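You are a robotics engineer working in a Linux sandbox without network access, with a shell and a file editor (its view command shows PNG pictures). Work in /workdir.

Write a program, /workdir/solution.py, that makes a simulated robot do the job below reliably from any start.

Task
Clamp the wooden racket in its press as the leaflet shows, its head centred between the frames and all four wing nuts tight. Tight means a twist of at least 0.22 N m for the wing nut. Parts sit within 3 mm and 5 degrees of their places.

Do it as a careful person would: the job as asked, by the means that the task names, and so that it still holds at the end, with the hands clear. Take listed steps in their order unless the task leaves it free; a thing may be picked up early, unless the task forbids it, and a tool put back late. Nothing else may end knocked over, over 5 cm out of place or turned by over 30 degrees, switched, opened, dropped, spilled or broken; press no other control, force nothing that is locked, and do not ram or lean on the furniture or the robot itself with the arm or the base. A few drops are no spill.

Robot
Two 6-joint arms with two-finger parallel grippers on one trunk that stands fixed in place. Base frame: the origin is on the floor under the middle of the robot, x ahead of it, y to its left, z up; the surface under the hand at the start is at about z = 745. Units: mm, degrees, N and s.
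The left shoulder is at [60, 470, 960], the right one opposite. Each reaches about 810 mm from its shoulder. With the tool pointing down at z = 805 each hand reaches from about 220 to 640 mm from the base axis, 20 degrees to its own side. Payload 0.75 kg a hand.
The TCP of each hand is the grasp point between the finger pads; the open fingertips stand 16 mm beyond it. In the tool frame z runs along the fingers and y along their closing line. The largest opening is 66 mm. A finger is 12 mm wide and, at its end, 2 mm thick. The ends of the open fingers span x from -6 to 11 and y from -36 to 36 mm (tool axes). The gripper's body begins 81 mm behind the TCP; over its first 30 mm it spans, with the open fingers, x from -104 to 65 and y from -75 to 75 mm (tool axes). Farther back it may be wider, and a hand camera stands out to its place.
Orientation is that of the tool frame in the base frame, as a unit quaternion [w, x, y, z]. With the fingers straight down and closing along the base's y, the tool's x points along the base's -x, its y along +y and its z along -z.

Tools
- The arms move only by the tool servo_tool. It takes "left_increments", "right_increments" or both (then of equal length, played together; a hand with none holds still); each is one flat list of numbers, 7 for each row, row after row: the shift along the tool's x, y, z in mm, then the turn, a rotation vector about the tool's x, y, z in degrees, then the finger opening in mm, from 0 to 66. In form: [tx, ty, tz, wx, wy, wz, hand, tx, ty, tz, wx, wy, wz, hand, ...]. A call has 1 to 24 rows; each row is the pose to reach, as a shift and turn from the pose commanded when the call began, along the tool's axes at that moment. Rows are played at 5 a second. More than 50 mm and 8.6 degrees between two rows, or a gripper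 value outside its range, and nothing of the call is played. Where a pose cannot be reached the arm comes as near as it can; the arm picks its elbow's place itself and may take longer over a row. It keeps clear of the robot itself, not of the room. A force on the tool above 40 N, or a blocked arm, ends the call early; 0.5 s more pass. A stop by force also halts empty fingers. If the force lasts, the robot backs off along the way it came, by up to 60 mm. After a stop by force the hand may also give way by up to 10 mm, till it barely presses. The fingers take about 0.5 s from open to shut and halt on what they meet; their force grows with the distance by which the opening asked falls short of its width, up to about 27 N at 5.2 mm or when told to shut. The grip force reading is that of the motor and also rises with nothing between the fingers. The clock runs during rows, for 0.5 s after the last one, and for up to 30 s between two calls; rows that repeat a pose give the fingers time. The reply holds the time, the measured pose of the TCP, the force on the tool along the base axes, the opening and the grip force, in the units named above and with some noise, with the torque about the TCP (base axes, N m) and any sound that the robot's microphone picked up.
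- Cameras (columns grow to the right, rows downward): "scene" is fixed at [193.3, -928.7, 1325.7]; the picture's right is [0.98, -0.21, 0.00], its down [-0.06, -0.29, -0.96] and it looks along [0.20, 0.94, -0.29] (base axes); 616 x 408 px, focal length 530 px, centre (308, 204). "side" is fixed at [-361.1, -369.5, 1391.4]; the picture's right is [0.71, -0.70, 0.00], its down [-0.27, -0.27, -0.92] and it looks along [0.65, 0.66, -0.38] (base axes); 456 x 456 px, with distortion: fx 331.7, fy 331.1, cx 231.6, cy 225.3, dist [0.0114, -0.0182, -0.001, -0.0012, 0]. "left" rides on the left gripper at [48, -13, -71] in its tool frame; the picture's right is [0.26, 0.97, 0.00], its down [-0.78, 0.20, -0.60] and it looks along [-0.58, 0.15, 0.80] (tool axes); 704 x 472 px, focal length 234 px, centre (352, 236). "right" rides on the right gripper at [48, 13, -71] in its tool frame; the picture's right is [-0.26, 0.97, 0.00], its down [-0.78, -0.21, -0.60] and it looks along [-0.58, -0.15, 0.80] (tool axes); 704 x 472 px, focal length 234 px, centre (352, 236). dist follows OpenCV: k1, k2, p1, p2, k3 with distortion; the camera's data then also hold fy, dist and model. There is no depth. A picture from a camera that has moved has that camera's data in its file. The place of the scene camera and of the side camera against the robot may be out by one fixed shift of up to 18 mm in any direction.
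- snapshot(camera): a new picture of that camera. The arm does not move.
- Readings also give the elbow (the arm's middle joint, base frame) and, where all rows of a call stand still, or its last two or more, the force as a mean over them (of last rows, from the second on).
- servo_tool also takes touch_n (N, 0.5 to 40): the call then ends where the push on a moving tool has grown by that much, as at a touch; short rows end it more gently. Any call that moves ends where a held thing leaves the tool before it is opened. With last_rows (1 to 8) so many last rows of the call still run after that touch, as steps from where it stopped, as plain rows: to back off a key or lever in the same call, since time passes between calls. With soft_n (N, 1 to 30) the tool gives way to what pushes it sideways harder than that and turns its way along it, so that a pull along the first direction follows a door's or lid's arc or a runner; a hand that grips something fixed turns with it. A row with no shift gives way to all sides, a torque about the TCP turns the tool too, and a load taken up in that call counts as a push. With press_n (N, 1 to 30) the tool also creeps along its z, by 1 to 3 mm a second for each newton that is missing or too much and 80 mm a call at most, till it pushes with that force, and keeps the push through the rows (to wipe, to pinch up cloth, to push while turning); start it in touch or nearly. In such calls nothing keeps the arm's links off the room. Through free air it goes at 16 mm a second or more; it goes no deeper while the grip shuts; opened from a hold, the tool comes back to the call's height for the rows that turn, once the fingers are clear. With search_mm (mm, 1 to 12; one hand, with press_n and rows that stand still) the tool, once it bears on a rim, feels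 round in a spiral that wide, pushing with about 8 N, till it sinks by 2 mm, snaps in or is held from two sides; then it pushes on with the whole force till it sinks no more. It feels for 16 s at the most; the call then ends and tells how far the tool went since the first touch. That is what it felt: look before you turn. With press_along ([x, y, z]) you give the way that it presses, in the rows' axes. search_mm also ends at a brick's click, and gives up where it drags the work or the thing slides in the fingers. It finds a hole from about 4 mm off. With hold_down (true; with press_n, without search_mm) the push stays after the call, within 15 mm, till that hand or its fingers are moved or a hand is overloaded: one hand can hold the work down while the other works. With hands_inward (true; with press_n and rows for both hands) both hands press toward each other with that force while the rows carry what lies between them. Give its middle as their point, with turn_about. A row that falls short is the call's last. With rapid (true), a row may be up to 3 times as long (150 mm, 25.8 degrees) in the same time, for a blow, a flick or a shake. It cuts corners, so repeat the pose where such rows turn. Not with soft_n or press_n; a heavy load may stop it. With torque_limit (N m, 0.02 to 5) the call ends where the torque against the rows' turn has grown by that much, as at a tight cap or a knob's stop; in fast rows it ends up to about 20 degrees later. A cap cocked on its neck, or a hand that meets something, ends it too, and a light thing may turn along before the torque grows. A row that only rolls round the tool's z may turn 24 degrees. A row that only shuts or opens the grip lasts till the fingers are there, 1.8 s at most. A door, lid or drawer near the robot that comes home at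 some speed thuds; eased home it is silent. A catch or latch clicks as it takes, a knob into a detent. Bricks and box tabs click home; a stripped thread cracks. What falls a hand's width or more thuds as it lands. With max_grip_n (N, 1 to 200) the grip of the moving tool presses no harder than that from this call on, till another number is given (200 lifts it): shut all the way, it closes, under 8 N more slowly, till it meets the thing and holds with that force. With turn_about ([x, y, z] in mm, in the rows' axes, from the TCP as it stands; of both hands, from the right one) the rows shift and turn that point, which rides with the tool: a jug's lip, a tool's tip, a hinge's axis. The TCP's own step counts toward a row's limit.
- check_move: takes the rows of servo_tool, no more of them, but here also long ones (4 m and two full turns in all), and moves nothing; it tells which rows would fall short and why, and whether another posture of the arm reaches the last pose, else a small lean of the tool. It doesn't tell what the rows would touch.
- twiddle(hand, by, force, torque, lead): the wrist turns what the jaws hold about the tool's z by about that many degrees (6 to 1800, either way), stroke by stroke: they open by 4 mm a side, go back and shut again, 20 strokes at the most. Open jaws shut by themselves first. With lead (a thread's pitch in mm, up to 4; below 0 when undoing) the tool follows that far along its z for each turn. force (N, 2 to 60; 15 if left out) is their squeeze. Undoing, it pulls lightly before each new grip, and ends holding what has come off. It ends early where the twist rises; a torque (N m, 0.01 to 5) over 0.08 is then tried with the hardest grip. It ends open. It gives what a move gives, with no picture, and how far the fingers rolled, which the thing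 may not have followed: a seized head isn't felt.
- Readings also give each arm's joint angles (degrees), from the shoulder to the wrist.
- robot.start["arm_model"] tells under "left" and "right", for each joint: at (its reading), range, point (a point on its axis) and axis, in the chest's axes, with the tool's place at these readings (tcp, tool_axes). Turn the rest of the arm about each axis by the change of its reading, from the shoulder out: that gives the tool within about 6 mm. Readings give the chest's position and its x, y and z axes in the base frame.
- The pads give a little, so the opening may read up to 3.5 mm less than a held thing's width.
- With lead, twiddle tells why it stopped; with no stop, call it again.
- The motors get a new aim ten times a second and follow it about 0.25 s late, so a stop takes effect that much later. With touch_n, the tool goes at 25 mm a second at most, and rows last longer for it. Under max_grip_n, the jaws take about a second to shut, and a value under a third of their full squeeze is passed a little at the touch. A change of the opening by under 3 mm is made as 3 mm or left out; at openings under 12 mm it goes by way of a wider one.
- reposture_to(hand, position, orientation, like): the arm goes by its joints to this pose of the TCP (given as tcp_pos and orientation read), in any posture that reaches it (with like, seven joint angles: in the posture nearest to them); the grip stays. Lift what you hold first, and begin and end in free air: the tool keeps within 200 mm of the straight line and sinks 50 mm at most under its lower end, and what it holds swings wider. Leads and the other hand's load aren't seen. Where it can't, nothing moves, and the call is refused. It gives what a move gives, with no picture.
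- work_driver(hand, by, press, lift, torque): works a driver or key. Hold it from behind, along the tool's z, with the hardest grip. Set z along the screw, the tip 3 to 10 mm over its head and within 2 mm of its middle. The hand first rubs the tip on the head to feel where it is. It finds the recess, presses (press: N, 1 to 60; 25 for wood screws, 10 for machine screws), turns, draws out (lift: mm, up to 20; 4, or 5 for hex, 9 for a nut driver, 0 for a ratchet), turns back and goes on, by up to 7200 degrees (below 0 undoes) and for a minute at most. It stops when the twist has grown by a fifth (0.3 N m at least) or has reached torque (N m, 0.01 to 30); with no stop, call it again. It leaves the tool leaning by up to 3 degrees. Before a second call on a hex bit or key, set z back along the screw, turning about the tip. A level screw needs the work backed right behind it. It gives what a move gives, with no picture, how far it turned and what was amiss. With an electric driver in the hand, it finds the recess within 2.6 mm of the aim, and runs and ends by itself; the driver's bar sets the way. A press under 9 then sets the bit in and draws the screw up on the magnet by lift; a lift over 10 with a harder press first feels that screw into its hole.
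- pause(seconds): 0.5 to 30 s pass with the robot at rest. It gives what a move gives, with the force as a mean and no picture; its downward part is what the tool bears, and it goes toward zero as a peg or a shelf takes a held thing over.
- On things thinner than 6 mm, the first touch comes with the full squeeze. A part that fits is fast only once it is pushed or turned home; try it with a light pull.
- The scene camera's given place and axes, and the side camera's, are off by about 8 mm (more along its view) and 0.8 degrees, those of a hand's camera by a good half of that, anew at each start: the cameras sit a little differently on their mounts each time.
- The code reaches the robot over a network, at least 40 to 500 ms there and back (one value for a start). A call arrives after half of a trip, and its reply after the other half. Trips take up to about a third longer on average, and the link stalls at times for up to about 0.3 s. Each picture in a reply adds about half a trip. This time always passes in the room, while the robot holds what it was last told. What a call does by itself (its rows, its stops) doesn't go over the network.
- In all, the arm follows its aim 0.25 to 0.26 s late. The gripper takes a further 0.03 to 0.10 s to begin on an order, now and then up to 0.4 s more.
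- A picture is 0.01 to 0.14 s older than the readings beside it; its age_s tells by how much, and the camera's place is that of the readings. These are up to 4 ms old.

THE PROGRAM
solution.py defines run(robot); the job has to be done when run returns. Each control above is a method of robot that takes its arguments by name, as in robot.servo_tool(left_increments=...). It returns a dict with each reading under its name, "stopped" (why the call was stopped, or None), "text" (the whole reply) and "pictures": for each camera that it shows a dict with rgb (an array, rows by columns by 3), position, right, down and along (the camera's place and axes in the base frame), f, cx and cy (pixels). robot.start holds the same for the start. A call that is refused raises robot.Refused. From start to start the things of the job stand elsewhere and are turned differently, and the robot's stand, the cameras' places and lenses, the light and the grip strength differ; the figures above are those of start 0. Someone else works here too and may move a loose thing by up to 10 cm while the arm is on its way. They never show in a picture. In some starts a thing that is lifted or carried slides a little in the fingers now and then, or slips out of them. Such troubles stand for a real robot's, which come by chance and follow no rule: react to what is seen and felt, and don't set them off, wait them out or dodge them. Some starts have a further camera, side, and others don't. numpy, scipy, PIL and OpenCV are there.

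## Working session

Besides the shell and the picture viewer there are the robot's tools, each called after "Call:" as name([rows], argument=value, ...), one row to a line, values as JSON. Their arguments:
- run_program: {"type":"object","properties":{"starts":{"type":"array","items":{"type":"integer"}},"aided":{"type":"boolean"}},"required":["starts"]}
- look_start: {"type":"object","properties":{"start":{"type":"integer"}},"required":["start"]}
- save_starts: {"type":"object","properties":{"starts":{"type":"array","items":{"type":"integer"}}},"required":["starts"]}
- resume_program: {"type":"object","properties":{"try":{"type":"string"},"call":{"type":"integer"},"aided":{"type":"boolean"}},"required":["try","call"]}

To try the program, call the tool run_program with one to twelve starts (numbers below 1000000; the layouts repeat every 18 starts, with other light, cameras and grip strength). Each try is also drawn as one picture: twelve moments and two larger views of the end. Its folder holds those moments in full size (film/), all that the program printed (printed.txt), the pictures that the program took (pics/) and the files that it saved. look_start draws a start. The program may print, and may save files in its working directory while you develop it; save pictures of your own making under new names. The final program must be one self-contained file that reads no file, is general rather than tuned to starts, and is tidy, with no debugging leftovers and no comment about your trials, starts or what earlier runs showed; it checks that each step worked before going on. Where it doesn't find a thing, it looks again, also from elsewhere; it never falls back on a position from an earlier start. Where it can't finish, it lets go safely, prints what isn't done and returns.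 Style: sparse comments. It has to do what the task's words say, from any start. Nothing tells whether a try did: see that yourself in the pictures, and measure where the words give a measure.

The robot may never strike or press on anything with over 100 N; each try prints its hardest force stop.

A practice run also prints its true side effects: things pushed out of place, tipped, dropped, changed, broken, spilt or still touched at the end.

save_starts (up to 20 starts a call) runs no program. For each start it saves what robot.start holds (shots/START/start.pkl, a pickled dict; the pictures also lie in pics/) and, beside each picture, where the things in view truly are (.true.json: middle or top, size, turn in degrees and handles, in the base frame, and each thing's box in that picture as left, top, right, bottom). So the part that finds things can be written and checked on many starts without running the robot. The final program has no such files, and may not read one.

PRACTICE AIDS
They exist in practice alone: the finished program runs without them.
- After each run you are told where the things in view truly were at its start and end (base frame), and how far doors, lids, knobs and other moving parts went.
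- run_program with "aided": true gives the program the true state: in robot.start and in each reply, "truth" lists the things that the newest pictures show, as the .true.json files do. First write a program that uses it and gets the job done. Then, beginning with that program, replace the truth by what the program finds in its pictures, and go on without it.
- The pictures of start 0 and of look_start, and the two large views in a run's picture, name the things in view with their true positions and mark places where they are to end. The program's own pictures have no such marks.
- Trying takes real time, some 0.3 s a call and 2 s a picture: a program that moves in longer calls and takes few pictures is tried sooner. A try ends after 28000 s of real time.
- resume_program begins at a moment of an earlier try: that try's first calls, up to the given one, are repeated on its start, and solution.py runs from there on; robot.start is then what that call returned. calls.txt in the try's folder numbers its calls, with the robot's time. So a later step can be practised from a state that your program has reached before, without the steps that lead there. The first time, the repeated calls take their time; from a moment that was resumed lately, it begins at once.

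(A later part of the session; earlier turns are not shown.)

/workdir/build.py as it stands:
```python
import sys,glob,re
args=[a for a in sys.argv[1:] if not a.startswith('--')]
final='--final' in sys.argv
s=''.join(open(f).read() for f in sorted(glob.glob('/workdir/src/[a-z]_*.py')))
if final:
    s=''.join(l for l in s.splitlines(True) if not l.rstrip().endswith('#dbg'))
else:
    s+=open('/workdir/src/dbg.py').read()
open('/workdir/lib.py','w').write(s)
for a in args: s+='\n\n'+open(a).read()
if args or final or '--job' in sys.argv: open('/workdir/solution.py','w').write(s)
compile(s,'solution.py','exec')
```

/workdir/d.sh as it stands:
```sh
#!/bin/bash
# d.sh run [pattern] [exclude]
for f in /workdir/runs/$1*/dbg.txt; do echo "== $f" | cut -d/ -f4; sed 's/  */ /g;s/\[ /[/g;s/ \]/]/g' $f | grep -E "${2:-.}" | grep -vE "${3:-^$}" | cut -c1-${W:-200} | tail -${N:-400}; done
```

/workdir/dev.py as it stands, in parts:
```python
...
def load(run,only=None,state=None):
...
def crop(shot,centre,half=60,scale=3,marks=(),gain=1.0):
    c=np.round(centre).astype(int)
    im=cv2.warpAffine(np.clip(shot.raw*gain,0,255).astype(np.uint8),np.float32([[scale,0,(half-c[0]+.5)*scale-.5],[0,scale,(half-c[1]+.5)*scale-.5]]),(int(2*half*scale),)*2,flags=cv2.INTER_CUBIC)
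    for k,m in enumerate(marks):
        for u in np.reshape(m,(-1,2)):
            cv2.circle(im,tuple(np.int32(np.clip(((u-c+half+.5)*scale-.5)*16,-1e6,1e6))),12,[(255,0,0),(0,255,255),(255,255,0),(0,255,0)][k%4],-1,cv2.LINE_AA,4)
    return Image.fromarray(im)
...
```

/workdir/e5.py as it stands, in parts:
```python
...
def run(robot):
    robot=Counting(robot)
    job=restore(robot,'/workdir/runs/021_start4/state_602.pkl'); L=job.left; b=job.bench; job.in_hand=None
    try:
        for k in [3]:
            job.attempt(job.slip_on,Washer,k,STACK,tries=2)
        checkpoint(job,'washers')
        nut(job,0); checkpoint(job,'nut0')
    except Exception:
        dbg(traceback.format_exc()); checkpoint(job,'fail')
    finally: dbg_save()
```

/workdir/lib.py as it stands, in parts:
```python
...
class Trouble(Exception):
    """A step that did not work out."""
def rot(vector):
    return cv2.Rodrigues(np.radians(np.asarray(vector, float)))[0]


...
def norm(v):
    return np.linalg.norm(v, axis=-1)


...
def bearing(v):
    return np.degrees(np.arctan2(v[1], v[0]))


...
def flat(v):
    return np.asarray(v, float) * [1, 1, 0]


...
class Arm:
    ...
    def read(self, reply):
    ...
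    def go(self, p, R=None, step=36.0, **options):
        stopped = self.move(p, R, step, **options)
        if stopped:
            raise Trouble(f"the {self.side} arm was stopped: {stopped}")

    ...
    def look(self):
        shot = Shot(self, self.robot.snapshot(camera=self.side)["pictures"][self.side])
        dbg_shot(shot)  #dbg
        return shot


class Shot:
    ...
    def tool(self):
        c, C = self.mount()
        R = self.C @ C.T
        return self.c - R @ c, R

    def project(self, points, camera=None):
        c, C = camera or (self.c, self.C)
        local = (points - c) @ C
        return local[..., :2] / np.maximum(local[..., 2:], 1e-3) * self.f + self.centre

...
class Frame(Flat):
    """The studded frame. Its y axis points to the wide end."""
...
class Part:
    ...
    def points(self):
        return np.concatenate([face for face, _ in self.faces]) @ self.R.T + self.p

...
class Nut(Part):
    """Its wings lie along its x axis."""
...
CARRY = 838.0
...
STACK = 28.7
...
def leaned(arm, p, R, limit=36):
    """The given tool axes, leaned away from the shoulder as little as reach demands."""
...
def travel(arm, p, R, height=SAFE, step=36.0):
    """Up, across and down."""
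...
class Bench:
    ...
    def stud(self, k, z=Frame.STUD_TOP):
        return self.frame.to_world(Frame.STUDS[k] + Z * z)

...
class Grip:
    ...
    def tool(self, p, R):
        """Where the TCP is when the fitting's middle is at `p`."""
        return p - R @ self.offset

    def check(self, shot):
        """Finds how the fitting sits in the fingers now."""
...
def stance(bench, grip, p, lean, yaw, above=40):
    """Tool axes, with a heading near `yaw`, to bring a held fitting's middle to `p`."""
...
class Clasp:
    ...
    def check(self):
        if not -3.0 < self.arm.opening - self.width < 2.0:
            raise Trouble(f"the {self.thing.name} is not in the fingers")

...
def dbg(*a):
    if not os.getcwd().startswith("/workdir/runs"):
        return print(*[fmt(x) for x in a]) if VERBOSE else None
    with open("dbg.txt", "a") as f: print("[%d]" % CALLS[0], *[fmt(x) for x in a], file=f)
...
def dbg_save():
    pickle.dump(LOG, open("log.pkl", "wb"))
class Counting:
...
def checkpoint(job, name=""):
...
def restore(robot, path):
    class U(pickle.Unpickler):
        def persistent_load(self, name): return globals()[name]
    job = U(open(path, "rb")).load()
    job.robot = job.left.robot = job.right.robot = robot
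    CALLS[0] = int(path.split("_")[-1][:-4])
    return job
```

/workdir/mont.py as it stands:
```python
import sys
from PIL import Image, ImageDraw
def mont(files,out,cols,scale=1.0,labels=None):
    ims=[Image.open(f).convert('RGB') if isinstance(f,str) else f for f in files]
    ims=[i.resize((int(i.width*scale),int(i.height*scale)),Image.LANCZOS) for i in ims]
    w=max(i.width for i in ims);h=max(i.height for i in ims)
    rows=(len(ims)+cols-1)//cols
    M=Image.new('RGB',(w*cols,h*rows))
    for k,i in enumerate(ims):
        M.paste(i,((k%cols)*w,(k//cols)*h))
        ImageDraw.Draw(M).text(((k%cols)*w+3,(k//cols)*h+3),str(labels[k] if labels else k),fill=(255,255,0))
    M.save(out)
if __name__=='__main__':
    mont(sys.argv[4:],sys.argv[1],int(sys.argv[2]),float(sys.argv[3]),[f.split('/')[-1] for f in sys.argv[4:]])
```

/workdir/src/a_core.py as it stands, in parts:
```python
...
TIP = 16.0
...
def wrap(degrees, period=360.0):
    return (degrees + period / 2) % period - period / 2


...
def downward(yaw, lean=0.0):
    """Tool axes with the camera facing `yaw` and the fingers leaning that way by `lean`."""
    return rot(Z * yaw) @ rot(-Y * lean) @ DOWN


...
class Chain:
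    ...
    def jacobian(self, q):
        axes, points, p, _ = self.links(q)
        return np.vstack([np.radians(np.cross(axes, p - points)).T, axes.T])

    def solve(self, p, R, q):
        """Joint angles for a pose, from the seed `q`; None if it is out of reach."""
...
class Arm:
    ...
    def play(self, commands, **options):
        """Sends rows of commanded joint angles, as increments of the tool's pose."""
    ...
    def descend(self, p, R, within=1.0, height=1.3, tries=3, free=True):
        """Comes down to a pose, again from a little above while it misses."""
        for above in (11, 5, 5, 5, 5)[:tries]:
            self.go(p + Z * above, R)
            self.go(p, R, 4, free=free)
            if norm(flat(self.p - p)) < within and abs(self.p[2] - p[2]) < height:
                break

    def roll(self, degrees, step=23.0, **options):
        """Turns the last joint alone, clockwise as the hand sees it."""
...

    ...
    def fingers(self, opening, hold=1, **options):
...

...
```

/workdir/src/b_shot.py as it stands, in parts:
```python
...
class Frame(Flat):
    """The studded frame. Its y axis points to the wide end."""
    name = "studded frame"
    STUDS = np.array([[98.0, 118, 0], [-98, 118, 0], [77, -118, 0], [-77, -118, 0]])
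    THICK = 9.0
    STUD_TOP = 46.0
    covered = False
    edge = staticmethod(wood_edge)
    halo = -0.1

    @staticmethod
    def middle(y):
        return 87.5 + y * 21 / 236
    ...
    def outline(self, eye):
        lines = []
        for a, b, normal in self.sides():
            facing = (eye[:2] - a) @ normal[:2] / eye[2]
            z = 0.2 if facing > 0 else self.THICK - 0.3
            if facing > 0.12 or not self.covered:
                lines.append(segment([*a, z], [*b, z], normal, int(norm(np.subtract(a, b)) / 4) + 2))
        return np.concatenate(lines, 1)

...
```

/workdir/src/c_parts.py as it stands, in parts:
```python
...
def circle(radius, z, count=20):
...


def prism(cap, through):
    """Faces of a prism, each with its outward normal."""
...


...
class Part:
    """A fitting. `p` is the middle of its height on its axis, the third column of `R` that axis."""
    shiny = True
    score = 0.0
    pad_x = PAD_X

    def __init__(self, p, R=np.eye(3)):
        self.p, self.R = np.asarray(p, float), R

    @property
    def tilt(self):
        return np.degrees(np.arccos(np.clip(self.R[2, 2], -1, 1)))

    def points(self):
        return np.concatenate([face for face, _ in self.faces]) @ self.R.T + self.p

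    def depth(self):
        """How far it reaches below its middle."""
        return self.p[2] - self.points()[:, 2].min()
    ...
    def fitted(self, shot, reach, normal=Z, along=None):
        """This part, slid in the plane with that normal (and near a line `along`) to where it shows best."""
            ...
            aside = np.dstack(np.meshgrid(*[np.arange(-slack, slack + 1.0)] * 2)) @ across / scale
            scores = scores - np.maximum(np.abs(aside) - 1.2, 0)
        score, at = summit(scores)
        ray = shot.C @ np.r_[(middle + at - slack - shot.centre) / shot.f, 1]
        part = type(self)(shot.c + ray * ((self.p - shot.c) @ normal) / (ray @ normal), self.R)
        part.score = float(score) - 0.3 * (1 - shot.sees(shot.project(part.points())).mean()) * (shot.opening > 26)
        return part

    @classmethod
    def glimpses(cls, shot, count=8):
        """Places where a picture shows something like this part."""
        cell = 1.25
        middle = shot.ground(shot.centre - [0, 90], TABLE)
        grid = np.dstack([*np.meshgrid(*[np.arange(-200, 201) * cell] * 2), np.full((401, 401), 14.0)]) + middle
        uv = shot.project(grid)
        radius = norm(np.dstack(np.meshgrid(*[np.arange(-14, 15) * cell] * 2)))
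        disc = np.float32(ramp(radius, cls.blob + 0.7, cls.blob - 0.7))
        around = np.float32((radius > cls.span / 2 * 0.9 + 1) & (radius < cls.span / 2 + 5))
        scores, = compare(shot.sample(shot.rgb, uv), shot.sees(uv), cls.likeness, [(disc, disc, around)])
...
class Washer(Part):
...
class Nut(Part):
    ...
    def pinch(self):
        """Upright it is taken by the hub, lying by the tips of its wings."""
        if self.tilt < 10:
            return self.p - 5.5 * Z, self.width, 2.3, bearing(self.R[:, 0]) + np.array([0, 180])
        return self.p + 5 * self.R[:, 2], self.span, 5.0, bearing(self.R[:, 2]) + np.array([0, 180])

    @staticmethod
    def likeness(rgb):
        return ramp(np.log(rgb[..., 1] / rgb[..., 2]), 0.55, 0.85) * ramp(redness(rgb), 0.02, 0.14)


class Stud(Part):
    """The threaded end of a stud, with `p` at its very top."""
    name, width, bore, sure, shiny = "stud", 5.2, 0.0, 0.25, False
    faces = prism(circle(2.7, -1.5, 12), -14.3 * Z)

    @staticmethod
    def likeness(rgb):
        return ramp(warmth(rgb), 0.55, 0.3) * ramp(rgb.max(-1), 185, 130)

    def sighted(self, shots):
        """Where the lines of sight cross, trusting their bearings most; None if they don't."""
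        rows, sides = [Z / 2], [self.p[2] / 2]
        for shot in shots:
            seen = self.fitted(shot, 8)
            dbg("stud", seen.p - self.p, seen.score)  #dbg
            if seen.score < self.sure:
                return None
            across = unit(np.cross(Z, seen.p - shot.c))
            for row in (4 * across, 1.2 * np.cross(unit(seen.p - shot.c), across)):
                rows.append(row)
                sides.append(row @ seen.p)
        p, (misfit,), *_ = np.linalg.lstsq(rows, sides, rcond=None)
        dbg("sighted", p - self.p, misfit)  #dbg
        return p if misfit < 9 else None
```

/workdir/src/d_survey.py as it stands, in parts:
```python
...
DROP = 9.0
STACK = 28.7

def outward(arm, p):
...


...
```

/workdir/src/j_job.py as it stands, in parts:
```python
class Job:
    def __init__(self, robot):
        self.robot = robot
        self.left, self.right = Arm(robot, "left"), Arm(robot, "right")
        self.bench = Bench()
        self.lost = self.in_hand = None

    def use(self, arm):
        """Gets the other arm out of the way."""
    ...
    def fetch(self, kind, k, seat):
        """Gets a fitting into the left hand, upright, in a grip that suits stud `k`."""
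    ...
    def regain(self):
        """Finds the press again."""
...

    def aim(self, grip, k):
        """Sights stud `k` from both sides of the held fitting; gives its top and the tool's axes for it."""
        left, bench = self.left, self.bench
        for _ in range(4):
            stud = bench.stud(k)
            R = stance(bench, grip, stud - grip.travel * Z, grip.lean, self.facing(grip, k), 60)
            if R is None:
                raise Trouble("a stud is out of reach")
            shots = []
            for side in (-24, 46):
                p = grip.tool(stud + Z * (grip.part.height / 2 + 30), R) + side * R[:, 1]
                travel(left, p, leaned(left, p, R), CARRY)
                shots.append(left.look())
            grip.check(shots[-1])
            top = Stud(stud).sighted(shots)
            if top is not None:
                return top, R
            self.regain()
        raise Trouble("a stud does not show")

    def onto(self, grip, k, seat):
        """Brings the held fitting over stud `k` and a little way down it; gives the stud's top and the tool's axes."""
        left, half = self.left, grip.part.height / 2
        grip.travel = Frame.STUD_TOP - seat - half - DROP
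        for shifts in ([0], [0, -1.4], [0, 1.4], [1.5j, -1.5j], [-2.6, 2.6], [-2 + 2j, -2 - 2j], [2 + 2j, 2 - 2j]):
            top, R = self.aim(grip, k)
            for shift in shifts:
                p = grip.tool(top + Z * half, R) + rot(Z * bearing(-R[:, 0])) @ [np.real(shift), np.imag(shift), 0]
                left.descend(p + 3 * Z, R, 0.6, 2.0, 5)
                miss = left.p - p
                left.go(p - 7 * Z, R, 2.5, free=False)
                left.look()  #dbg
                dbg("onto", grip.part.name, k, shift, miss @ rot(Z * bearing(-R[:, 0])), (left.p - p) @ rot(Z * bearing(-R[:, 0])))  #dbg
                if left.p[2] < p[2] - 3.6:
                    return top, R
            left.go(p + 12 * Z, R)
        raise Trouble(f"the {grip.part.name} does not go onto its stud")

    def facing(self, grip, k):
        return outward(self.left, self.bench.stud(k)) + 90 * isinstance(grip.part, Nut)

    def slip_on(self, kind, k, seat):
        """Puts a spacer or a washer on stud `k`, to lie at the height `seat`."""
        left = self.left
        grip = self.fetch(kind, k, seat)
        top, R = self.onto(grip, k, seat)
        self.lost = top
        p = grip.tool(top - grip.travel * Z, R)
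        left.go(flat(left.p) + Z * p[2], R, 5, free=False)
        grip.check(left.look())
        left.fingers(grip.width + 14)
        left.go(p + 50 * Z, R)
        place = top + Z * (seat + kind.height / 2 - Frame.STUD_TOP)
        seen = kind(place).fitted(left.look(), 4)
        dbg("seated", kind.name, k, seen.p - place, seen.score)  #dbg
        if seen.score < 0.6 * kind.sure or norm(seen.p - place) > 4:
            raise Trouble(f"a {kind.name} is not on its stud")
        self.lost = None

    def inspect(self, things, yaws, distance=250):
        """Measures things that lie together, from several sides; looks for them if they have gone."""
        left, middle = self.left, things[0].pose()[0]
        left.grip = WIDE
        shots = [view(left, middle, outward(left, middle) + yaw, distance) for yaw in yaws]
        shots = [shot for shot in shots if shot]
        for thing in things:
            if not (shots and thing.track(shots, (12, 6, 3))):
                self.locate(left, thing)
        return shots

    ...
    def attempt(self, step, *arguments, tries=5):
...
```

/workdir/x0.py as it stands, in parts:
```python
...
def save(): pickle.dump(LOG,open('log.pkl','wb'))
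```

Call:
resume_program(try="021_start4", call=602)

```text
start 4: the program ran to its end; ended at 1225 s after 99 calls; force stops 0; side effects: pr nut1 is still touched; picture: runs/023_start4/film.png
truly, at the start (base frame, mm): studded press frame middle [481.0, 209.0, 768.0], turned -91.0 degrees; wooden racket middle [333.0, 327.0, 756.0], turned -91.0 degrees; top press frame middle [632.0, 547.0, 759.0], turned -114.0 degrees; black spacer middle [284.0, -79.0, 759.0], turned 46.0 degrees; steel washer middle [326.0, -61.0, 763.0], turned 90.0 degrees; black spacer middle [428.0, -219.0, 755.0], turned -98.0 degrees; steel washer middle [326.0, -117.0, 763.0], turned 90.0 degrees; black spacer middle [427.0, -114.0, 754.0], turned -79.0 degrees; steel washer middle [326.0, -173.0, 763.0], turned 90.0 degrees; black spacer middle [278.0, -117.0, 759.0], turned 7.0 degrees; steel washer middle [326.0, -229.0, 763.0], turned 90.0 degrees; wing nut middle [369.0, -57.0, 761.0], turned -101.0 degrees; wing nut middle [384.0, -117.0, 764.0], turned -180.0 degrees; wing nut middle [384.0, -173.0, 764.0], turned -180.0 degrees; wing nut middle [384.0, -229.0, 764.0], turned -180.0 degrees; fittings board middle [326.0, -145.0, 753.0], turned -90.0 degrees
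truly, at the end (base frame, mm): studded press frame middle [456.0, 277.0, 768.0], turned -91.0 degrees; wooden racket middle [455.0, 69.0, 760.0], turned -90.0 degrees; top press frame middle [455.0, 277.0, 780.0], turned -91.0 degrees; steel washer middle [556.0, 393.0, 777.0], turned 170.0 degrees; steel washer middle [360.0, 396.0, 777.0], turned 120.0 degrees; steel washer middle [532.0, 157.0, 777.0], turned 128.0 degrees; steel washer middle [377.0, 159.0, 777.0], turned 118.0 degrees; wing nut middle [368.0, -60.0, 761.0], turned -101.0 degrees; wing nut middle [386.0, 234.0, 1045.0], turned -157.0 degrees; wing nut middle [384.0, -174.0, 764.0], turned 180.0 degrees; wing nut middle [384.0, -230.0, 764.0], turned 180.0 degrees; red scrap tray middle [491.0, -475.0, 759.0], turned -90.0 degrees; white butt cap middle [471.0, -589.0, 760.0], turned -90.0 degrees; fittings board middle [326.0, -146.0, 753.0], turned -90.0 degrees; press leaflet middle [754.0, 147.0, 878.0], turned -91.0 degrees
```

```bash
cd /workdir && ./d.sh 023 '.' 'candid|track Board|shut' | head -130
```

```text
023_start4
[606] scan win[387 -230 764]/0:0.63 win[388 -174 764]/0:0.67 win[388 -118 764]/0:0.65 win[373 -60 761]/90:0.64 was[329 -55 764]/0:0.74
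[610] close washer [328.34 -54.03 763.5] [-0.93 0.57 0.] 0.00 0.82 grip left 270.00 3
[616] held washer 20.50 [0.66 0.44 0.23 0.42 0.19 0.18] [0.1 0.07 0.04]
[621] held washer 20.50 [0.46 0.27 0.35 0.26 0.25 0.32] [-0.47 -0.28 -0.21]
[621] stud [-1.65 1.83 0.] 0.78
[621] stud [-1.51 2.05 0.] 0.41
[621] sighted [-1.46 1.82 -0.3] 0.03
[629] onto washer 3 0 [-0.09 0.45 2.68] [0.78 -0.54 -7.04]
[631] held washer 20.50 [0.65 0.41 0.29 0.41 0.22 0.25] [0.42 0.08 0.21]
[634] seated washer 3 [0.36 -1.07 0.] 0.72
[634] CHECKPOINT washers clock 1108.90 cpu 2.55
[639] close wing nut [387.01 -119.45 764.] [-0.86 -1.39 0.] 0.00 0.77 grip right 0.00 0
[645] held wing nut 13.20 [0.72 0.5 0.52 0.29 0.25 0.23] [-0.09 0.23 -0.03]
[645] restage wing nut [260. 15. 755.8] [0. 0. 7.39]
[653] staged [-0.46 0.59 -0.8] 0.00 0.77
[658] close wing nut [258.02 16.81 755.] [-1.52 1.22 0.] 0.00 0.76 grip left 8.00 0
[664] held wing nut 13.20 [0.76 0.4 0.56 0.16 0.31 0.17] [0.31 -0.21 0.21]
[669] held wing nut 13.20 [0.71 0.38 0.54 0.19 0.31 0.15] [-0.1 -0.13 -0.04]
[669] stud [1.2 -1.58 0.] 0.48
[669] stud [-6.31 2.15 0.] 0.43
[669] sighted [-3.16 5.95 -9.97] 45.97
[674] track TopFrame [456.62 278.13 -0.56] [0.62 -1.87 0.03] 0.59 [0.18 0.17 0.12]
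[678] held wing nut 13.20 [0.72 0.38 0.54 0.19 0.32 0.16] [-0.06 -0.14 -0.01]
[678] stud [0.47 -1.12 0.] 0.51
[678] stud [-6.66 2.91 0.] 0.43
[678] sighted [-3.88 6.3 -9.53] 44.17
[683] track TopFrame [456.66 278.2 -0.55] [0.66 -1.8 0.01] 0.60 [0.18 0.17 0.12]
[687] held wing nut 13.20 [0.72 0.39 0.55 0.19 0.32 0.15] [-0.07 -0.14 -0.02]
[687] stud [0.79 -0.76 0.] 0.51
[687] stud [-6.54 2.77 0.] 0.42
[687] sighted [-3.38 6.66 -9.87] 43.75
[692] track TopFrame [456.62 277.98 -0.62] [0.62 -2.02 -0.07] 0.60 [0.17 0.17 0.12]
[696] held wing nut 13.20 [0.73 0.39 0.56 0.19 0.32 0.16] [-0.04 -0.14 0.]
[696] stud [0.53 -0.5 0.] 0.51
[696] stud [-7.35 2.56 0.] 0.42
[696] sighted [-3.8 7.27 -10.8] 49.46
[701] track TopFrame [456.82 278.44 -0.55] [0.82 -1.56 0.08] 0.59 [0.17 0.17 0.12]
[701] Traceback (most recent call last):
 File "solution.py", line 1762, in run
 nut(job,0); checkpoint(job,'nut0')
 ~~~^^^^^^^
 File "solution.py", line 1735, in nut
 grip=job.fetch(Nut,k,seat); st,R=job.onto(grip,k,seat); job.in_hand=None; home=st+Z*(seat-46)
 ~~~~~~~~^^^^^^^^^^^^^
 File "solution.py", line 1486, in onto
 top, R = self.aim(grip, k)
 ~~~~~~~~^^^^^^^^^
 File "solution.py", line 1479, in aim
 raise Trouble("a stud does not show")
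<run_path>.Trouble: a stud does not show
[701] CHECKPOINT fail clock 1224.40 cpu 7.91
```

```bash
cd /workdir && cat > an15.py <<'E'
from dev import *
lib.VERBOSE=False
ims=[]
job,shots=load('023'); b=job.bench
print(list(shots))
for n,k in ((634,3),(667,0),(669,0),(676,0)):
    if n not in shots: n=min(shots,key=lambda m:abs(m-n))
    s=shots[n]; ims.append(crop(s,s.project(b.stud(k)),50,3.4,[s.project(b.stud(k))],1.4))
job,shots=load('021'); b=job.bench
for n,k in ((441,0),(470,1),(522,2)):
    s=shots[n]; ims.append(crop(s,s.project(b.stud(k)),50,3.4,[s.project(b.stud(k))],1.4))
job,shots=load('023');s=shots[669];p,R=s.tool(); w=Nut(p+R@[0.5,0,8.2],rot(Z*bearing(R[:,0]))); ims.append(crop(s,s.project(w.p),68,2.5,[s.project(w.points())],1.6))
W=Image.new('RGB',(340*4,340*2))
for i,im in enumerate(ims[:12]): W.paste(im,(340*(i%4),340*(i//4)))
W.save('v/a.png')
E
python3 an15.py
```

```text
[606, 610, 616, 619, 621, 629, 631, 634, 639, 645, 653, 658, 664, 667, 669, 672, 674, 676, 678, 681, 683, 685, 687, 690, 692, 694, 696, 699, 701]
```

View /workdir/v/a.png

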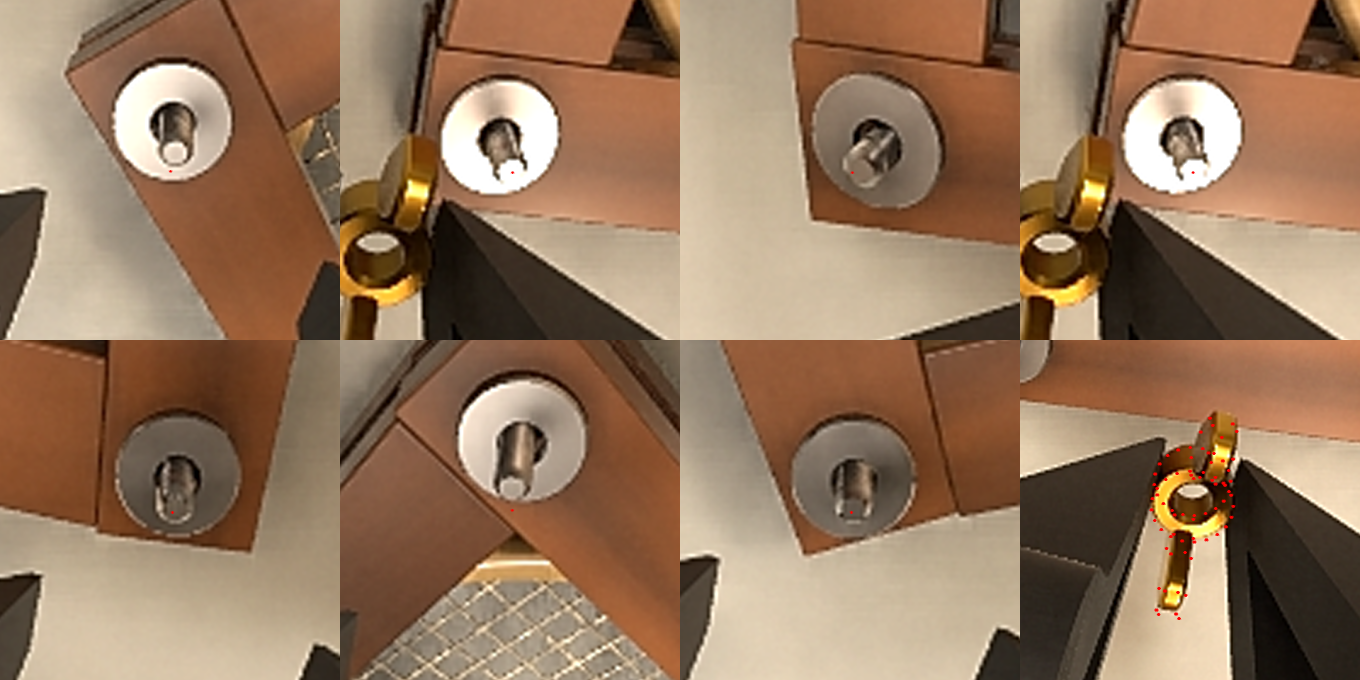

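```bash
cd /workdir && python3 - <<'E'
s=open('src/c_parts.py').read()
a=s.index("\n    def sighted(self, shots):")
body=s[a:]; s=s[:a]
body=body.replace("def sighted(self, shots):","def sighted(self, shots, reach=8, height=2.0):").replace("rows, sides = [Z / 2], [self.p[2] / 2]","rows, sides = [Z / height], [self.p[2] / height]").replace("self.fitted(shot, 8)","self.fitted(shot, reach)").replace('dbg("stud",','dbg(self.name,').replace("if seen.score < self.sure:","if seen.score < 0.6 * self.sure:")
s=s.replace('''
    @classmethod
    def glimpses''',body+'''
    @classmethod
    def glimpses''')
s=s.replace('"stud", 5.2, 0.0, 0.25, False','"stud", 5.2, 0.0, 0.4, False')
s+='''

class RingedStud(Stud):
    """With a washer round it, a stud shows by its edges alone."""
    sure = 0.1
    faces = prism(circle(2.7, -1.5, 12), -10 * Z)

    @staticmethod
    def likeness(rgb):
        return np.zeros(rgb.shape[:-1])
'''
open('src/c_parts.py','w').write(s)
E
python3 build.py; cat > an15.py <<'E'
from dev import *
ims=[]
job,shots=load('023',state='runs/023_start4/state_634.pkl'); b=job.bench
for pair in ((667,669),(676,678),(685,687),(694,696)):
    S=[shots[n] for n in pair]
    w=Washer(b.stud(0,STACK+1.5)).sighted(S); st=RingedStud(w+Z*(46-STACK-1.5)).sighted(S,1.5,0.5)
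    print('=>',w,st)
    for s in S: ims.append(crop(s,s.project(b.stud(0,40)),30,4,[s.project(RingedStud(st).points())],1.2))
lib.VERBOSE=False
job,shots=load('021',state='runs/018_start4/state_418.pkl'); b=job.bench
for n,k,d in ((441,0,[0.01,0.4,-.3]),(470,1,[-1.73,1.01,-2]),(522,2,[0,.25,0])):
    s=shots[n]; st=RingedStud(b.stud(k)+d).fitted(s,2.5); print(n,st.p-b.stud(k)-d,st.score); ims.append(crop(s,s.project(b.stud(k,40)),30,4,[s.project(st.points())],1.2))
W=Image.new('RGB',(240*6,240*2))
for i,im in enumerate(ims[:12]): W.paste(im,(240*(i%6),240*(i//6)))
W.save('v/a.png')
E
python3 an15.py | sed 's/  */ /g' | tr '\n' ';'
```

```text
washer [ 1.16 -0.27 0. ] 0.84;washer [ 0.57 -0.83 0. ] 0.84;sighted [ 1.11 -0.26 -0.61] 0.54;stud [-0.56 -0.71 0. ] 0.22;stud [-1.01 -0.58 0. ] 0.13;sighted [-0.77 -0.38 -0.09] 0.29;=> [556.97 393.65 774.59] [556.2 393.27 790.31];washer [ 0.81 -0.52 0. ] 0.86;washer [ 0.83 -0.48 0. ] 0.82;sighted [ 0.81 -0.51 0.03] 0.00;stud [-0.26 0.51 0. ] 0.18;stud [-0.93 -0.1 0. ] 0.17;sighted [-0.34 0.53 -0.11] 0.92;=> [556.67 393.39 775.23] [556.33 393.92 790.92];washer [ 0.82 -0.17 0. ] 0.85;washer [ 0.69 -0.62 0. ] 0.85;sighted [ 0.9 -0.37 -0.08] 0.19;stud [0.63 0.16 0. ] 0.19;stud [-0.93 -0.34 0. ] 0.16;sighted [ 0.17 0.75 -0.28] 3.55;=> [556.76 393.54 775.12] [556.93 394.29 790.64];washer [ 0.86 -0.19 0. ] 0.85;washer [ 0.63 -0.68 0. ] 0.85;sighted [ 0.91 -0.34 -0.19] 0.25;stud [-0.76 1.03 0. ] 0.18;stud [-1.25 -0.24 0. ] 0.15;sighted [-0.59 0.56 -0.06] 1.63;=> [556.77 393.56 775.01] [556.18 394.12 790.75];441 [-2.21 0.09 0. ] 0.22079940140247345;470 [-0.72 0.61 0. ] 0.29114025831222534;522 [-1.36 -0.93 0. ] 0.18800480663776398;
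```

View /workdir/v/a.png

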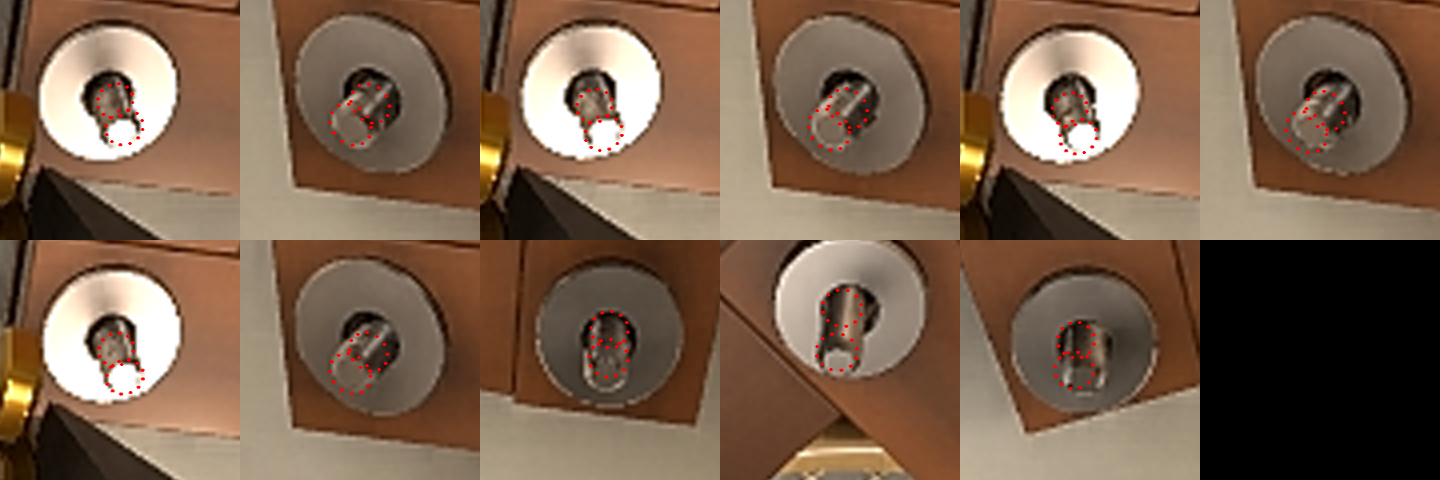

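```bash
cd /workdir && python3 - <<'E'
s=open('src/c_parts.py').read()
s=s[:s.index("\n\nclass RingedStud")]
s=s.replace("def sighted(self, shots, reach=8, height=2.0):","def sighted(self, shots):").replace("[Z / height], [self.p[2] / height]","[Z / 2], [self.p[2] / 2]").replace("self.fitted(shot, reach)\n            dbg(self.name","self.fitted(shot, 8)\n            dbg(self.name")
open('src/c_parts.py','w').write(s)
s=open('src/j_job.py').read()
a=s.index("    def aim("); b=s.index("    def onto(")
s=s[:a]+'''    def flank(self, p, R):
        """Pictures from both sides of a pose of the left hand."""
        left, shots = self.left, []
        for at in sorted((p + side * R[:, 1] for side in (-24, 46)), key=lambda at: norm(at - left.p)):
            travel(left, at, leaned(left, at, R), CARRY)
            shots.append(left.look())
        return shots

    def aim(self, grip, k):
        """Sights stud `k`, or the washer on it; gives the stud's top and the tool's axes for it."""
        bench = self.bench
        for _ in range(4):
            stud = bench.stud(k)
            R = stance(bench, grip, stud - grip.travel * Z, grip.lean, self.facing(grip, k), 60)
            if R is None:
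                raise Trouble("a stud is out of reach")
            shots = self.flank(grip.tool(stud + Z * (grip.part.height / 2 + 30), R), R)
            grip.check(shots[-1])
            mark, rise = (Washer, self.rise[k]) if isinstance(grip.part, Nut) else (Stud, 0)
            seen = mark(stud - rise).sighted(shots)
            if seen is not None:
                return seen + rise, R
            self.regain()
        raise Trouble("a stud does not show")

'''+s[b:]
a=s.index("        left.go(p + 50 * Z, R)\n        place = top"); b=s.index("    def inspect(")
s=s[:a]+'''        above = grip.tool(top + Z * (kind.height / 2 + 30), R)
        left.go(above, R, hold=0)
        place = top + Z * (seat + kind.height / 2 - Frame.STUD_TOP)
        seen = kind(place).sighted(self.flank(above, R))
        if seen is None or norm(seen - place) > 4:
            raise Trouble(f"a {kind.name} is not on its stud")
        self.rise[k] = top - place + 0.7 * flat(place - seen)
        self.lost = None

'''+s[b:]
s=s.replace("        self.lost = self.in_hand = None\n","        self.lost = self.in_hand = None\n        self.rise = {}\n")
open('src/j_job.py','w').write(s)
s=open('e5.py').read()
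s=s.replace("021_start4/state_602","023_start4/state_634").replace("for k in [3]:\n            job.attempt","job.rise={k:Z*(46-STACK-1.5) for k in range(4)}\n        for k in []:\n            job.attempt")
open('e5.py','w').write(s)
E
python3 build.py e5.py
```

```text
(no output)
```

Call:
resume_program(try="023_start4", call=634)

```text
start 4: the program ran to its end; ended at 1375 s after 157 calls; force stops 0; side effects: none; picture: runs/024_start4/film.png
truly, at the start (base frame, mm): studded press frame middle [481.0, 209.0, 768.0], turned -91.0 degrees; wooden racket middle [333.0, 327.0, 756.0], turned -91.0 degrees; top press frame middle [632.0, 547.0, 759.0], turned -114.0 degrees; black spacer middle [284.0, -79.0, 759.0], turned 46.0 degrees; steel washer middle [326.0, -61.0, 763.0], turned 90.0 degrees; black spacer middle [428.0, -219.0, 755.0], turned -98.0 degrees; steel washer middle [326.0, -117.0, 763.0], turned 90.0 degrees; black spacer middle [427.0, -114.0, 754.0], turned -79.0 degrees; steel washer middle [326.0, -173.0, 763.0], turned 90.0 degrees; black spacer middle [278.0, -117.0, 759.0], turned 7.0 degrees; steel washer middle [326.0, -229.0, 763.0], turned 90.0 degrees; wing nut middle [369.0, -57.0, 761.0], turned -101.0 degrees; wing nut middle [384.0, -117.0, 764.0], turned -180.0 degrees; wing nut middle [384.0, -173.0, 764.0], turned -180.0 degrees; wing nut middle [384.0, -229.0, 764.0], turned -180.0 degrees; fittings board middle [326.0, -145.0, 753.0], turned -90.0 degrees
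truly, at the end (base frame, mm): studded press frame middle [455.0, 281.0, 768.0], turned -91.0 degrees; wooden racket middle [453.0, 75.0, 761.0], turned -91.0 degrees; top press frame middle [457.0, 283.0, 781.0], turned -91.0 degrees; steel washer middle [556.0, 396.0, 777.0], turned -49.0 degrees; steel washer middle [359.0, 402.0, 779.0], turned 119.0 degrees; steel washer middle [530.0, 162.0, 779.0], turned 132.0 degrees; steel washer middle [376.0, 166.0, 780.0], turned 119.0 degrees; wing nut middle [368.0, -59.0, 761.0], turned -101.0 degrees; wing nut middle [556.0, 397.0, 788.0], turned 120.0 degrees; wing nut middle [384.0, -173.0, 764.0], turned -180.0 degrees; wing nut middle [384.0, -229.0, 764.0], turned -180.0 degrees; red scrap tray middle [491.0, -475.0, 759.0], turned -90.0 degrees; press leaflet middle [754.0, 147.0, 878.0], turned -91.0 degrees; white butt cap middle [471.0, -589.0, 760.0], turned -90.0 degrees; fittings board middle [326.0, -145.0, 753.0], turned -90.0 degrees
```

```bash
cd /workdir && ./d.sh 024 '.' 'candid|track Board|shut' | head -130
```

```text
024_start4
[634] CHECKPOINT washers clock 1108.90 cpu 0.29
[639] close wing nut [386.93 -119.23 764.] [-0.94 -1.17 0.] 0.00 0.78 grip right 0.00 0
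[645] held wing nut 13.20 [0.74 0.48 0.52 0.25 0.26 0.24] [0.03 -0.07 0.01]
[645] restage wing nut [260. 15. 755.8] [0. 0. 7.39]
[653] staged [-0.74 -0.41 -0.8] 0.00 0.78
[658] close wing nut [257.8 15.93 755.] [-1.46 1.34 0.] 0.00 0.76 grip left 8.00 0
[664] held wing nut 13.20 [0.75 0.45 0.54 0.19 0.27 0.15] [0.8 -0.21 0.5]
[669] held wing nut 13.20 [0.75 0.44 0.57 0.24 0.33 0.21] [-0.09 -0.1 -0.04]
[669] washer [0.61 -0.64 0.] 0.84
[669] washer [0.76 -0.2 0.] 0.85
[669] sighted [0.83 -0.38 -0.11] 0.19
[673] onto wing nut 0 0 [0.45 -0.21 4.05] [0.27 -0.52 -3.06]
[678] held wing nut 13.20 [0.72 0.4 0.56 0.19 0.31 0.17] [-0.08 -0.13 -0.03]
[678] washer [1.37 -0.25 0.] 0.86
[678] washer [0.98 -0.65 0.] 0.81
[678] sighted [1.34 -0.26 -0.4] 0.25
[690] onto wing nut 0 0 [-0.37 -1.06 2.87] [-0.3 -0.93 -1.84]
[702] onto wing nut 0 -1.40 [-0.44 -0.06 1.86] [0.78 -0.16 -2.75]
[707] held wing nut 13.20 [0.73 0.41 0.58 0.2 0.31 0.19] [-0.01 -0.15 0.02]
[707] washer [1.57 -0.44 0.] 0.86
[707] washer [1.45 -0.77 0.] 0.84
[707] sighted [1.62 -0.57 -0.08] 0.11
[711] onto wing nut 0 0 [-0.02 0.19 2.53] [0.1 -0.08 -3.08]
[715] onto wing nut 0 1.40 [0.01 0.11 3.23] [-0.33 0.18 -3.08]
[720] held wing nut 13.20 [0.74 0.43 0.59 0.2 0.32 0.18] [-0.06 -0.2 -0.]
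[720] washer [1.5 0.72 0.] 0.84
[720] washer [1.17 0.29 0.] 0.82
[720] sighted [1.5 0.66 -0.33] 0.24
[724] onto wing nut 0 1.5j [-0.08 -0.12 3.37] [-0.1 -0.19 -6.25]
[725] pushed [-1.22 0.21 -7.56] 90.90 785.92
[725] CHECKPOINT nut on clock 1249.80 cpu 3.76
[726] stroke 0 179.15 0.02 0.05 13.20 [-0.62 0.49 25.34] [-4. -0.8 3.5] None
[730] stroke 1 179.56 -0.02 0.03 13.20 [-1.53 -0.71 22.43] [-3.7 -0.9 -0.4] None
[739] stroke 2 179.14 -0.04 0.06 13.20 [0.05 1.98 16.51] [0.9 -0.4 1.9] None
[743] stroke 3 179.60 0.01 0.10 13.00 [-1.05 0.98 16.01] [-0.5 -1.1 3.9] None
[747] stroke 4 179.07 -0.01 0.08 20.20 [-1.96 1.88 15.2] [-0.6 -0.3 3.9] None
[751] stroke 5 179.24 -0.03 0.06 20.20 [-1.56 0.88 15.] [0.1 -0.9 3.7] None
[756] stroke 6 179.39 -0.01 0.01 20.20 [-2.17 2.28 14.59] [-3.1 1.1 0.9] None
[760] stroke 7 179.39 -0.02 0.04 20.50 [-1.77 1.58 14.2] [1.2 0. 4.9] None
[764] stroke 8 179.62 0.03 0.01 20.20 [-2.27 2.58 14.29] [-3.1 0.9 1.2] None
[768] stroke 9 179.51 0.02 0.04 20.50 [-2.27 1.88 14.09] [-3.9 -0.1 0.4] None
[773] stroke 10 179.23 0.01 0.08 20.50 [-2.57 2.18 13.79] [-2. 0.1 2.1] None
[777] stroke 11 179.54 0.03 0.06 20.50 [-1.67 3.28 13.49] [-1.3 -0.6 1.2] None
[781] TEXT servo_tool stopped in row 20 (left hand): the torque grew by the amount asked; the commanded pose is now the measured one
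[781] stroke 12 169.74 -0.05 -0.16 20.20 [-1.47 4.69 13.89] [2.4 -0.3 0.4] stopped in row 20 (left hand): the torque grew by the amount asked; the commanded pose is now the measured one
[781] CHECKPOINT seated clock 1367.00 cpu 4.08
[782] step -78.64 -2.98 0.19 20.20 [-1.47 4.69 13.89]
[783] step -80.97 -3.66 0.29 20.20 [-1.37 4.59 13.89]
[784] step -83.76 -3.86 0.32 20.20 [-1.27 4.49 13.89]
[785] step -86.72 -3.91 0.35 20.20 [-1.17 4.29 13.89]
[786] step -89.12 -4.50 0.36 20.20 [-1.17 4.19 13.89]
[788] open -91.95 0.04
[791] CHECKPOINT nut0 clock 1375.30 cpu 4.16
```

```bash
cd /workdir && cat > an15.py <<'E'
from dev import *
ims=[]
job,shots=load('024'); b=job.bench
ns=[n for n in shots if n>722]; print(ns)
for n in ns:
    s=shots[n]; p,R=s.tool(); ims.append(crop(s,s.project(p+R@[0,0,12]),68,2.5,[s.project(p+R@[0,0,14.])],1.5))
W=Image.new('RGB',(340*4,340*2))
for i,im in enumerate(ims[:8]): W.paste(im,(340*(i%4),340*(i//4)))
W.save('v/a.png')
for e in job.log:
    if e['kind']=='call' and 725<e['n']<752: print(e['n'],e['reply']['clock'],np.round(e['p']-[557,394,776.7],1),round(e['q'][5],1),e['reply']['left_opening'],e['reply']['left_ft_torque'][2])
E
python3 an15.py
```

```text
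[724, 737, 754, 771, 787, 789, 791]
726 1252.2 [-0.2  1.1 25. ] -88.3 13.2 0.05
727 1254.2 [-0.2  1.1 24.9] -88.3 48.2 0.02
728 1256.6 [ 0.   2.4 22.5] 90.3 48.2 -0.01
729 1258.0 [ 0.1  3.1 22.6] 90.9 13.2 -0.02
730 1260.8 [-1.2 -0.1 22.1] -88.7 13.2 0.03
731 1262.0 [-0.2  0.8 22. ] -88.9 48.2 0.03
732 1264.3 [-0.2  1.9 22.1] 90.4 48.2 -0.05
733 1265.9 [-0.4  1.8 28.3] 91.0 48.2 0.02
734 1267.9 [ 2.   0.3 20.7] 91.1 48.2 -0.02
735 1269.5 [ 0.8  0.8 24.1] 91.3 48.2 -0.01
736 1271.3 [-0.1  0.7 18.1] 91.2 48.2 0.01
738 1273.0 [-0.7  1.2 17. ] 90.9 13.2 -0.04
739 1276.2 [ 0.4  2.5 16.2] -88.2 13.2 0.06
740 1277.4 [ 0.3  2.6 16.1] -88.6 48.2 0.06
741 1279.8 [ 0.1  2.8 15.8] 90.9 48.2 0.01
742 1281.2 [-0.7  3.  15.9] 91.2 20.2 0.01
743 1285.5 [-0.7  1.5 15.7] -88.4 13.0 0.1
744 1286.7 [-0.7  2.2 15.7] -88.8 48.0 -0.02
745 1289.1 [-1.6  2.2 15.6] 90.9 48.0 0.0
746 1290.5 [-1.1  2.1 15.6] 90.9 20.2 -0.01
747 1294.1 [-1.6  2.4 14.9] -88.1 20.2 0.08
748 1295.3 [-0.8  2.3 14.9] -88.4 48.2 0.03
749 1297.7 [-1.3  2.7 14.7] 91.0 48.2 0.0
750 1299.0 [-1.3  2.4 14.6] 91.1 20.2 -0.03
751 1303.0 [-1.2  1.4 14.7] -88.2 20.2 0.06
```

View /workdir/v/a.png

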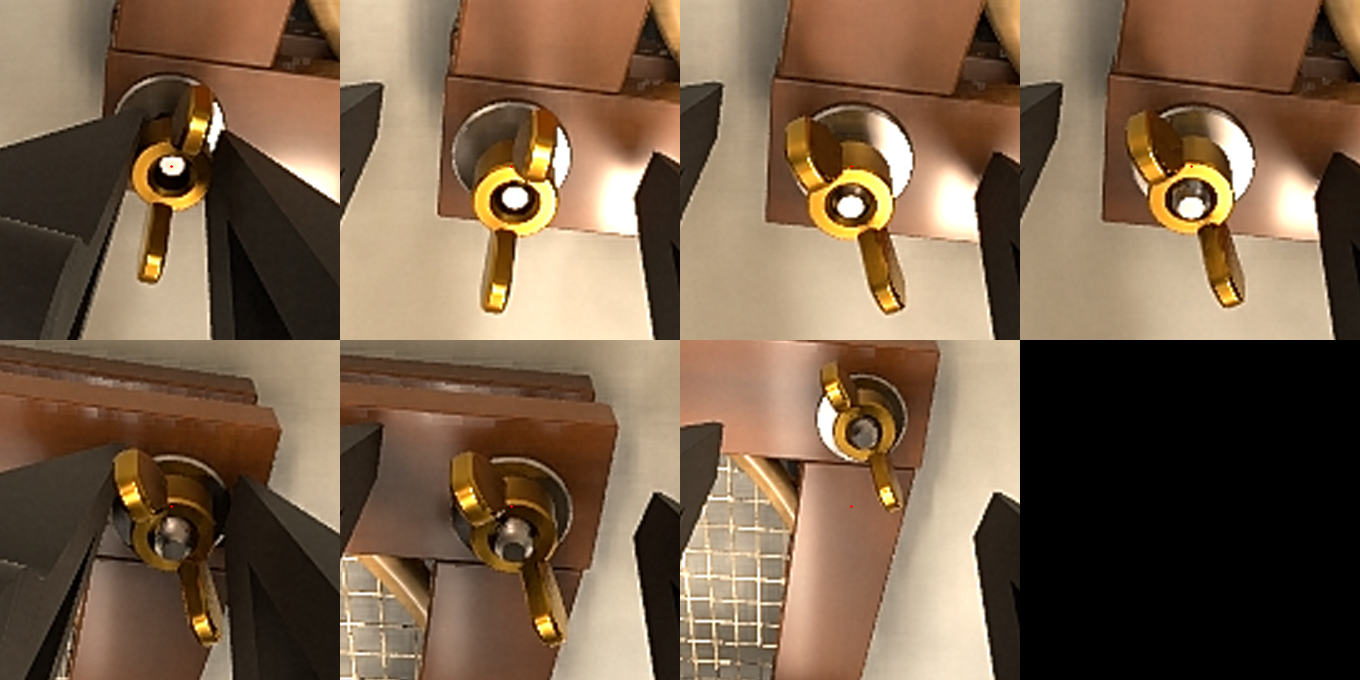

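```bash
cd /workdir && python3 - <<'E'
s=open('src/b_shot.py').read()
s=s.replace("THICK = 9.0","THICK = 10.0").replace("z = 0.2 if facing > 0 else self.THICK - 0.3","z = 0.75 if facing > 0 else self.THICK - 0.75")
open('src/b_shot.py','w').write(s)
s=open('src/d_survey.py').read()
s=s.replace("STACK = 28.7","STACK = 30.7\nSEAT = STACK + Washer.height\nCLEAR = 48.0\nTIGHT = 0.31")
open('src/d_survey.py','w').write(s)
s=open('src/c_parts.py').read()
s=s.replace("prism(circle(2.7, -1.5, 12), -14.3 * Z)","prism(circle(2.7, -0.6, 12), -14.4 * Z)").replace("[Z / 2], [self.p[2] / 2]","[Z / 3], [self.p[2] / 3]")
s=s.replace('''        return self.p + 5 * self.R[:, 2], self.span, 5.0, bearing(self.R[:, 2]) + np.array([0, 180])
''','''        return self.p + 5 * self.R[:, 2], self.span, 5.0, bearing(self.R[:, 2]) + np.array([0, 180])

    def turned(self, shot, reach):
        """This upright nut with its wings as a picture shows them."""
        best = self
        for turns in (range(0, 180, 15), (-8, 0, 8), (-4, 0, 4)):
            best = max((Nut(best.p, rot(Z * turn) @ best.R).fitted(shot, reach) for turn in turns), key=lambda nut: nut.score)
        return best
''')
open('src/c_parts.py','w').write(s)
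s=open('src/a_core.py').read()
s=s.replace('''    @property
    def twist(self):''','''    def nudge(self, shift):
        self.play([self.command + np.linalg.solve(self.chain.jacobian(self.command), np.r_[shift, 0, 0, 0])] * 2)

    @property
    def twist(self):''')
open('src/a_core.py','w').write(s)
s=open('src/j_job.py').read()
s=s.replace("+ 90 * isinstance(grip.part, Nut)","+ 100 * isinstance(grip.part, Nut)")
s=s.replace('''    def inspect(''','''    def start_nut(self, k):
        """Threads a wing nut onto stud `k` and spins it down to just short of its washer."""
        left = self.left
        grip = self.fetch(Nut, k, SEAT)
        top, R = self.onto(grip, k, SEAT)
        left.go(flat(left.p) + Z * (grip.tool(top, R)[2] + Nut.height / 2 - 9.5), R, 3, free=False)
        if left.roll(180, torque_limit=0.15):
            left.roll(-150)
            raise Trouble("a wing nut does not take its thread")
        dbg("first stroke", left.twist, left.p - grip.tool(top + 10 * Z, R))  #dbg
        self.in_hand = None
        left.fingers(CLEAR)
        left.roll(-180)
        p = top + Z * (SEAT - Frame.STUD_TOP + 5 + TIP)
        left.descend(p, R, 1.0, 1.5)
        for _ in range(9):
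            left.grip = Nut.width + 6
            left.nudge(0.5 * (p - left.p))
            jammed = left.roll(210, torque_limit=0.15)
            dbg("stroke", left.p - p, left.twist, left.opening, jammed)  #dbg
            left.fingers(CLEAR)
            if jammed:
                break
            left.roll(-210)
            if _ % 4 == 0: left.look()  #dbg
        left.go(left.p + 45 * Z)
        self.sight_nut(k)

    def sight_nut(self, k):
        """The wing nut on stud `k`."""
        left, bench = self.left, self.bench
        left.grip = CLEAR
        for _ in range(3):
            nut = Nut(bench.stud(k, SEAT + Nut.height / 2))
            shots = self.flank(nut.p + 48 * Z, downward(outward(left, nut.p) + 60))
            nut.R = nut.turned(shots[0], 8).R
            seen = nut.sighted(shots)
            if seen is not None:
                return Nut(seen, nut.R)
            self.regain()
        raise Trouble("a wing nut is not on its stud")

    def wind(self):
        """Turns the held nut on until it is tight, or the wrist is at its end; tells which."""
        left, slack, before = self.left, 0, 0.0
        while left.q[5] > -150:
            if slack == 4:
                slack = 0
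                left.roll(left.q[5] + 155, 9, torque_limit=0.12)
            left.roll(3)
            dbg("wind", left.q[5], left.twist, left.opening, left.p)  #dbg
            if min(left.twist, before) > TIGHT:
                return True
            before = left.twist
            slack = slack + 1 if before < 0.12 else 0
        return False

    def tighten(self, k):
        left = self.left
        nut = self.sight_nut(k)
        p = nut.p + Z * (3 + TIP - Nut.height / 2)
        for _ in range(10):
            ahead = outward(left, p) + 55
            R = downward(ahead + wrap(bearing(nut.R[:, 0]) - ahead, 180))
            travel(left, p + 12 * Z, R, 0)
            left.descend(p, R, 0.8, 1.3)
            left.fingers(0, 2)
            if not Nut.width - 3 < left.opening < Nut.span + 2:
                raise Trouble("a wing nut is not in the fingers")
            tight = self.wind()
            left.fingers(CLEAR)
            if tight:
                left.look()  #dbg
                left.go(left.p + 45 * Z)
                return
            nut = nut.turned(left.look(), 4)
        raise Trouble("a wing nut does not get tight")

    def inspect(''')
open('src/j_job.py','w').write(s)
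E
cat > e5.py <<'E'
def run(robot):
    robot=Counting(robot)
    job=restore(robot,'/workdir/runs/023_start4/state_634.pkl'); L=job.left; b=job.bench; job.in_hand=None
    try:
        job.rise={k:Z*(46-STACK-1.5) for k in range(4)}; b.racket.cover=b.top; b.top.z+=1; b.racket.z+=1
        for k in range(4):
            job.attempt(job.start_nut,k,tries=2); job.inspect([b.top,b.frame,b.racket],[-50,50],290); dbg('REL',b.frame.place,b.top.place-b.frame.place,b.racket.place-b.frame.place); checkpoint(job,'nut')
        for k in (0,3,1,2,0,3,1,2):
            job.tighten(k)
        job.inspect([b.top,b.frame,b.racket],[-50,50],290); dbg('REL',b.frame.place,b.top.place-b.frame.place,b.racket.place-b.frame.place); checkpoint(job,'tight')
    except Exception:
        dbg(traceback.format_exc()); checkpoint(job,'fail')
    finally: dbg_save()
E
python3 build.py e5.py
```

```text
(no output)
```

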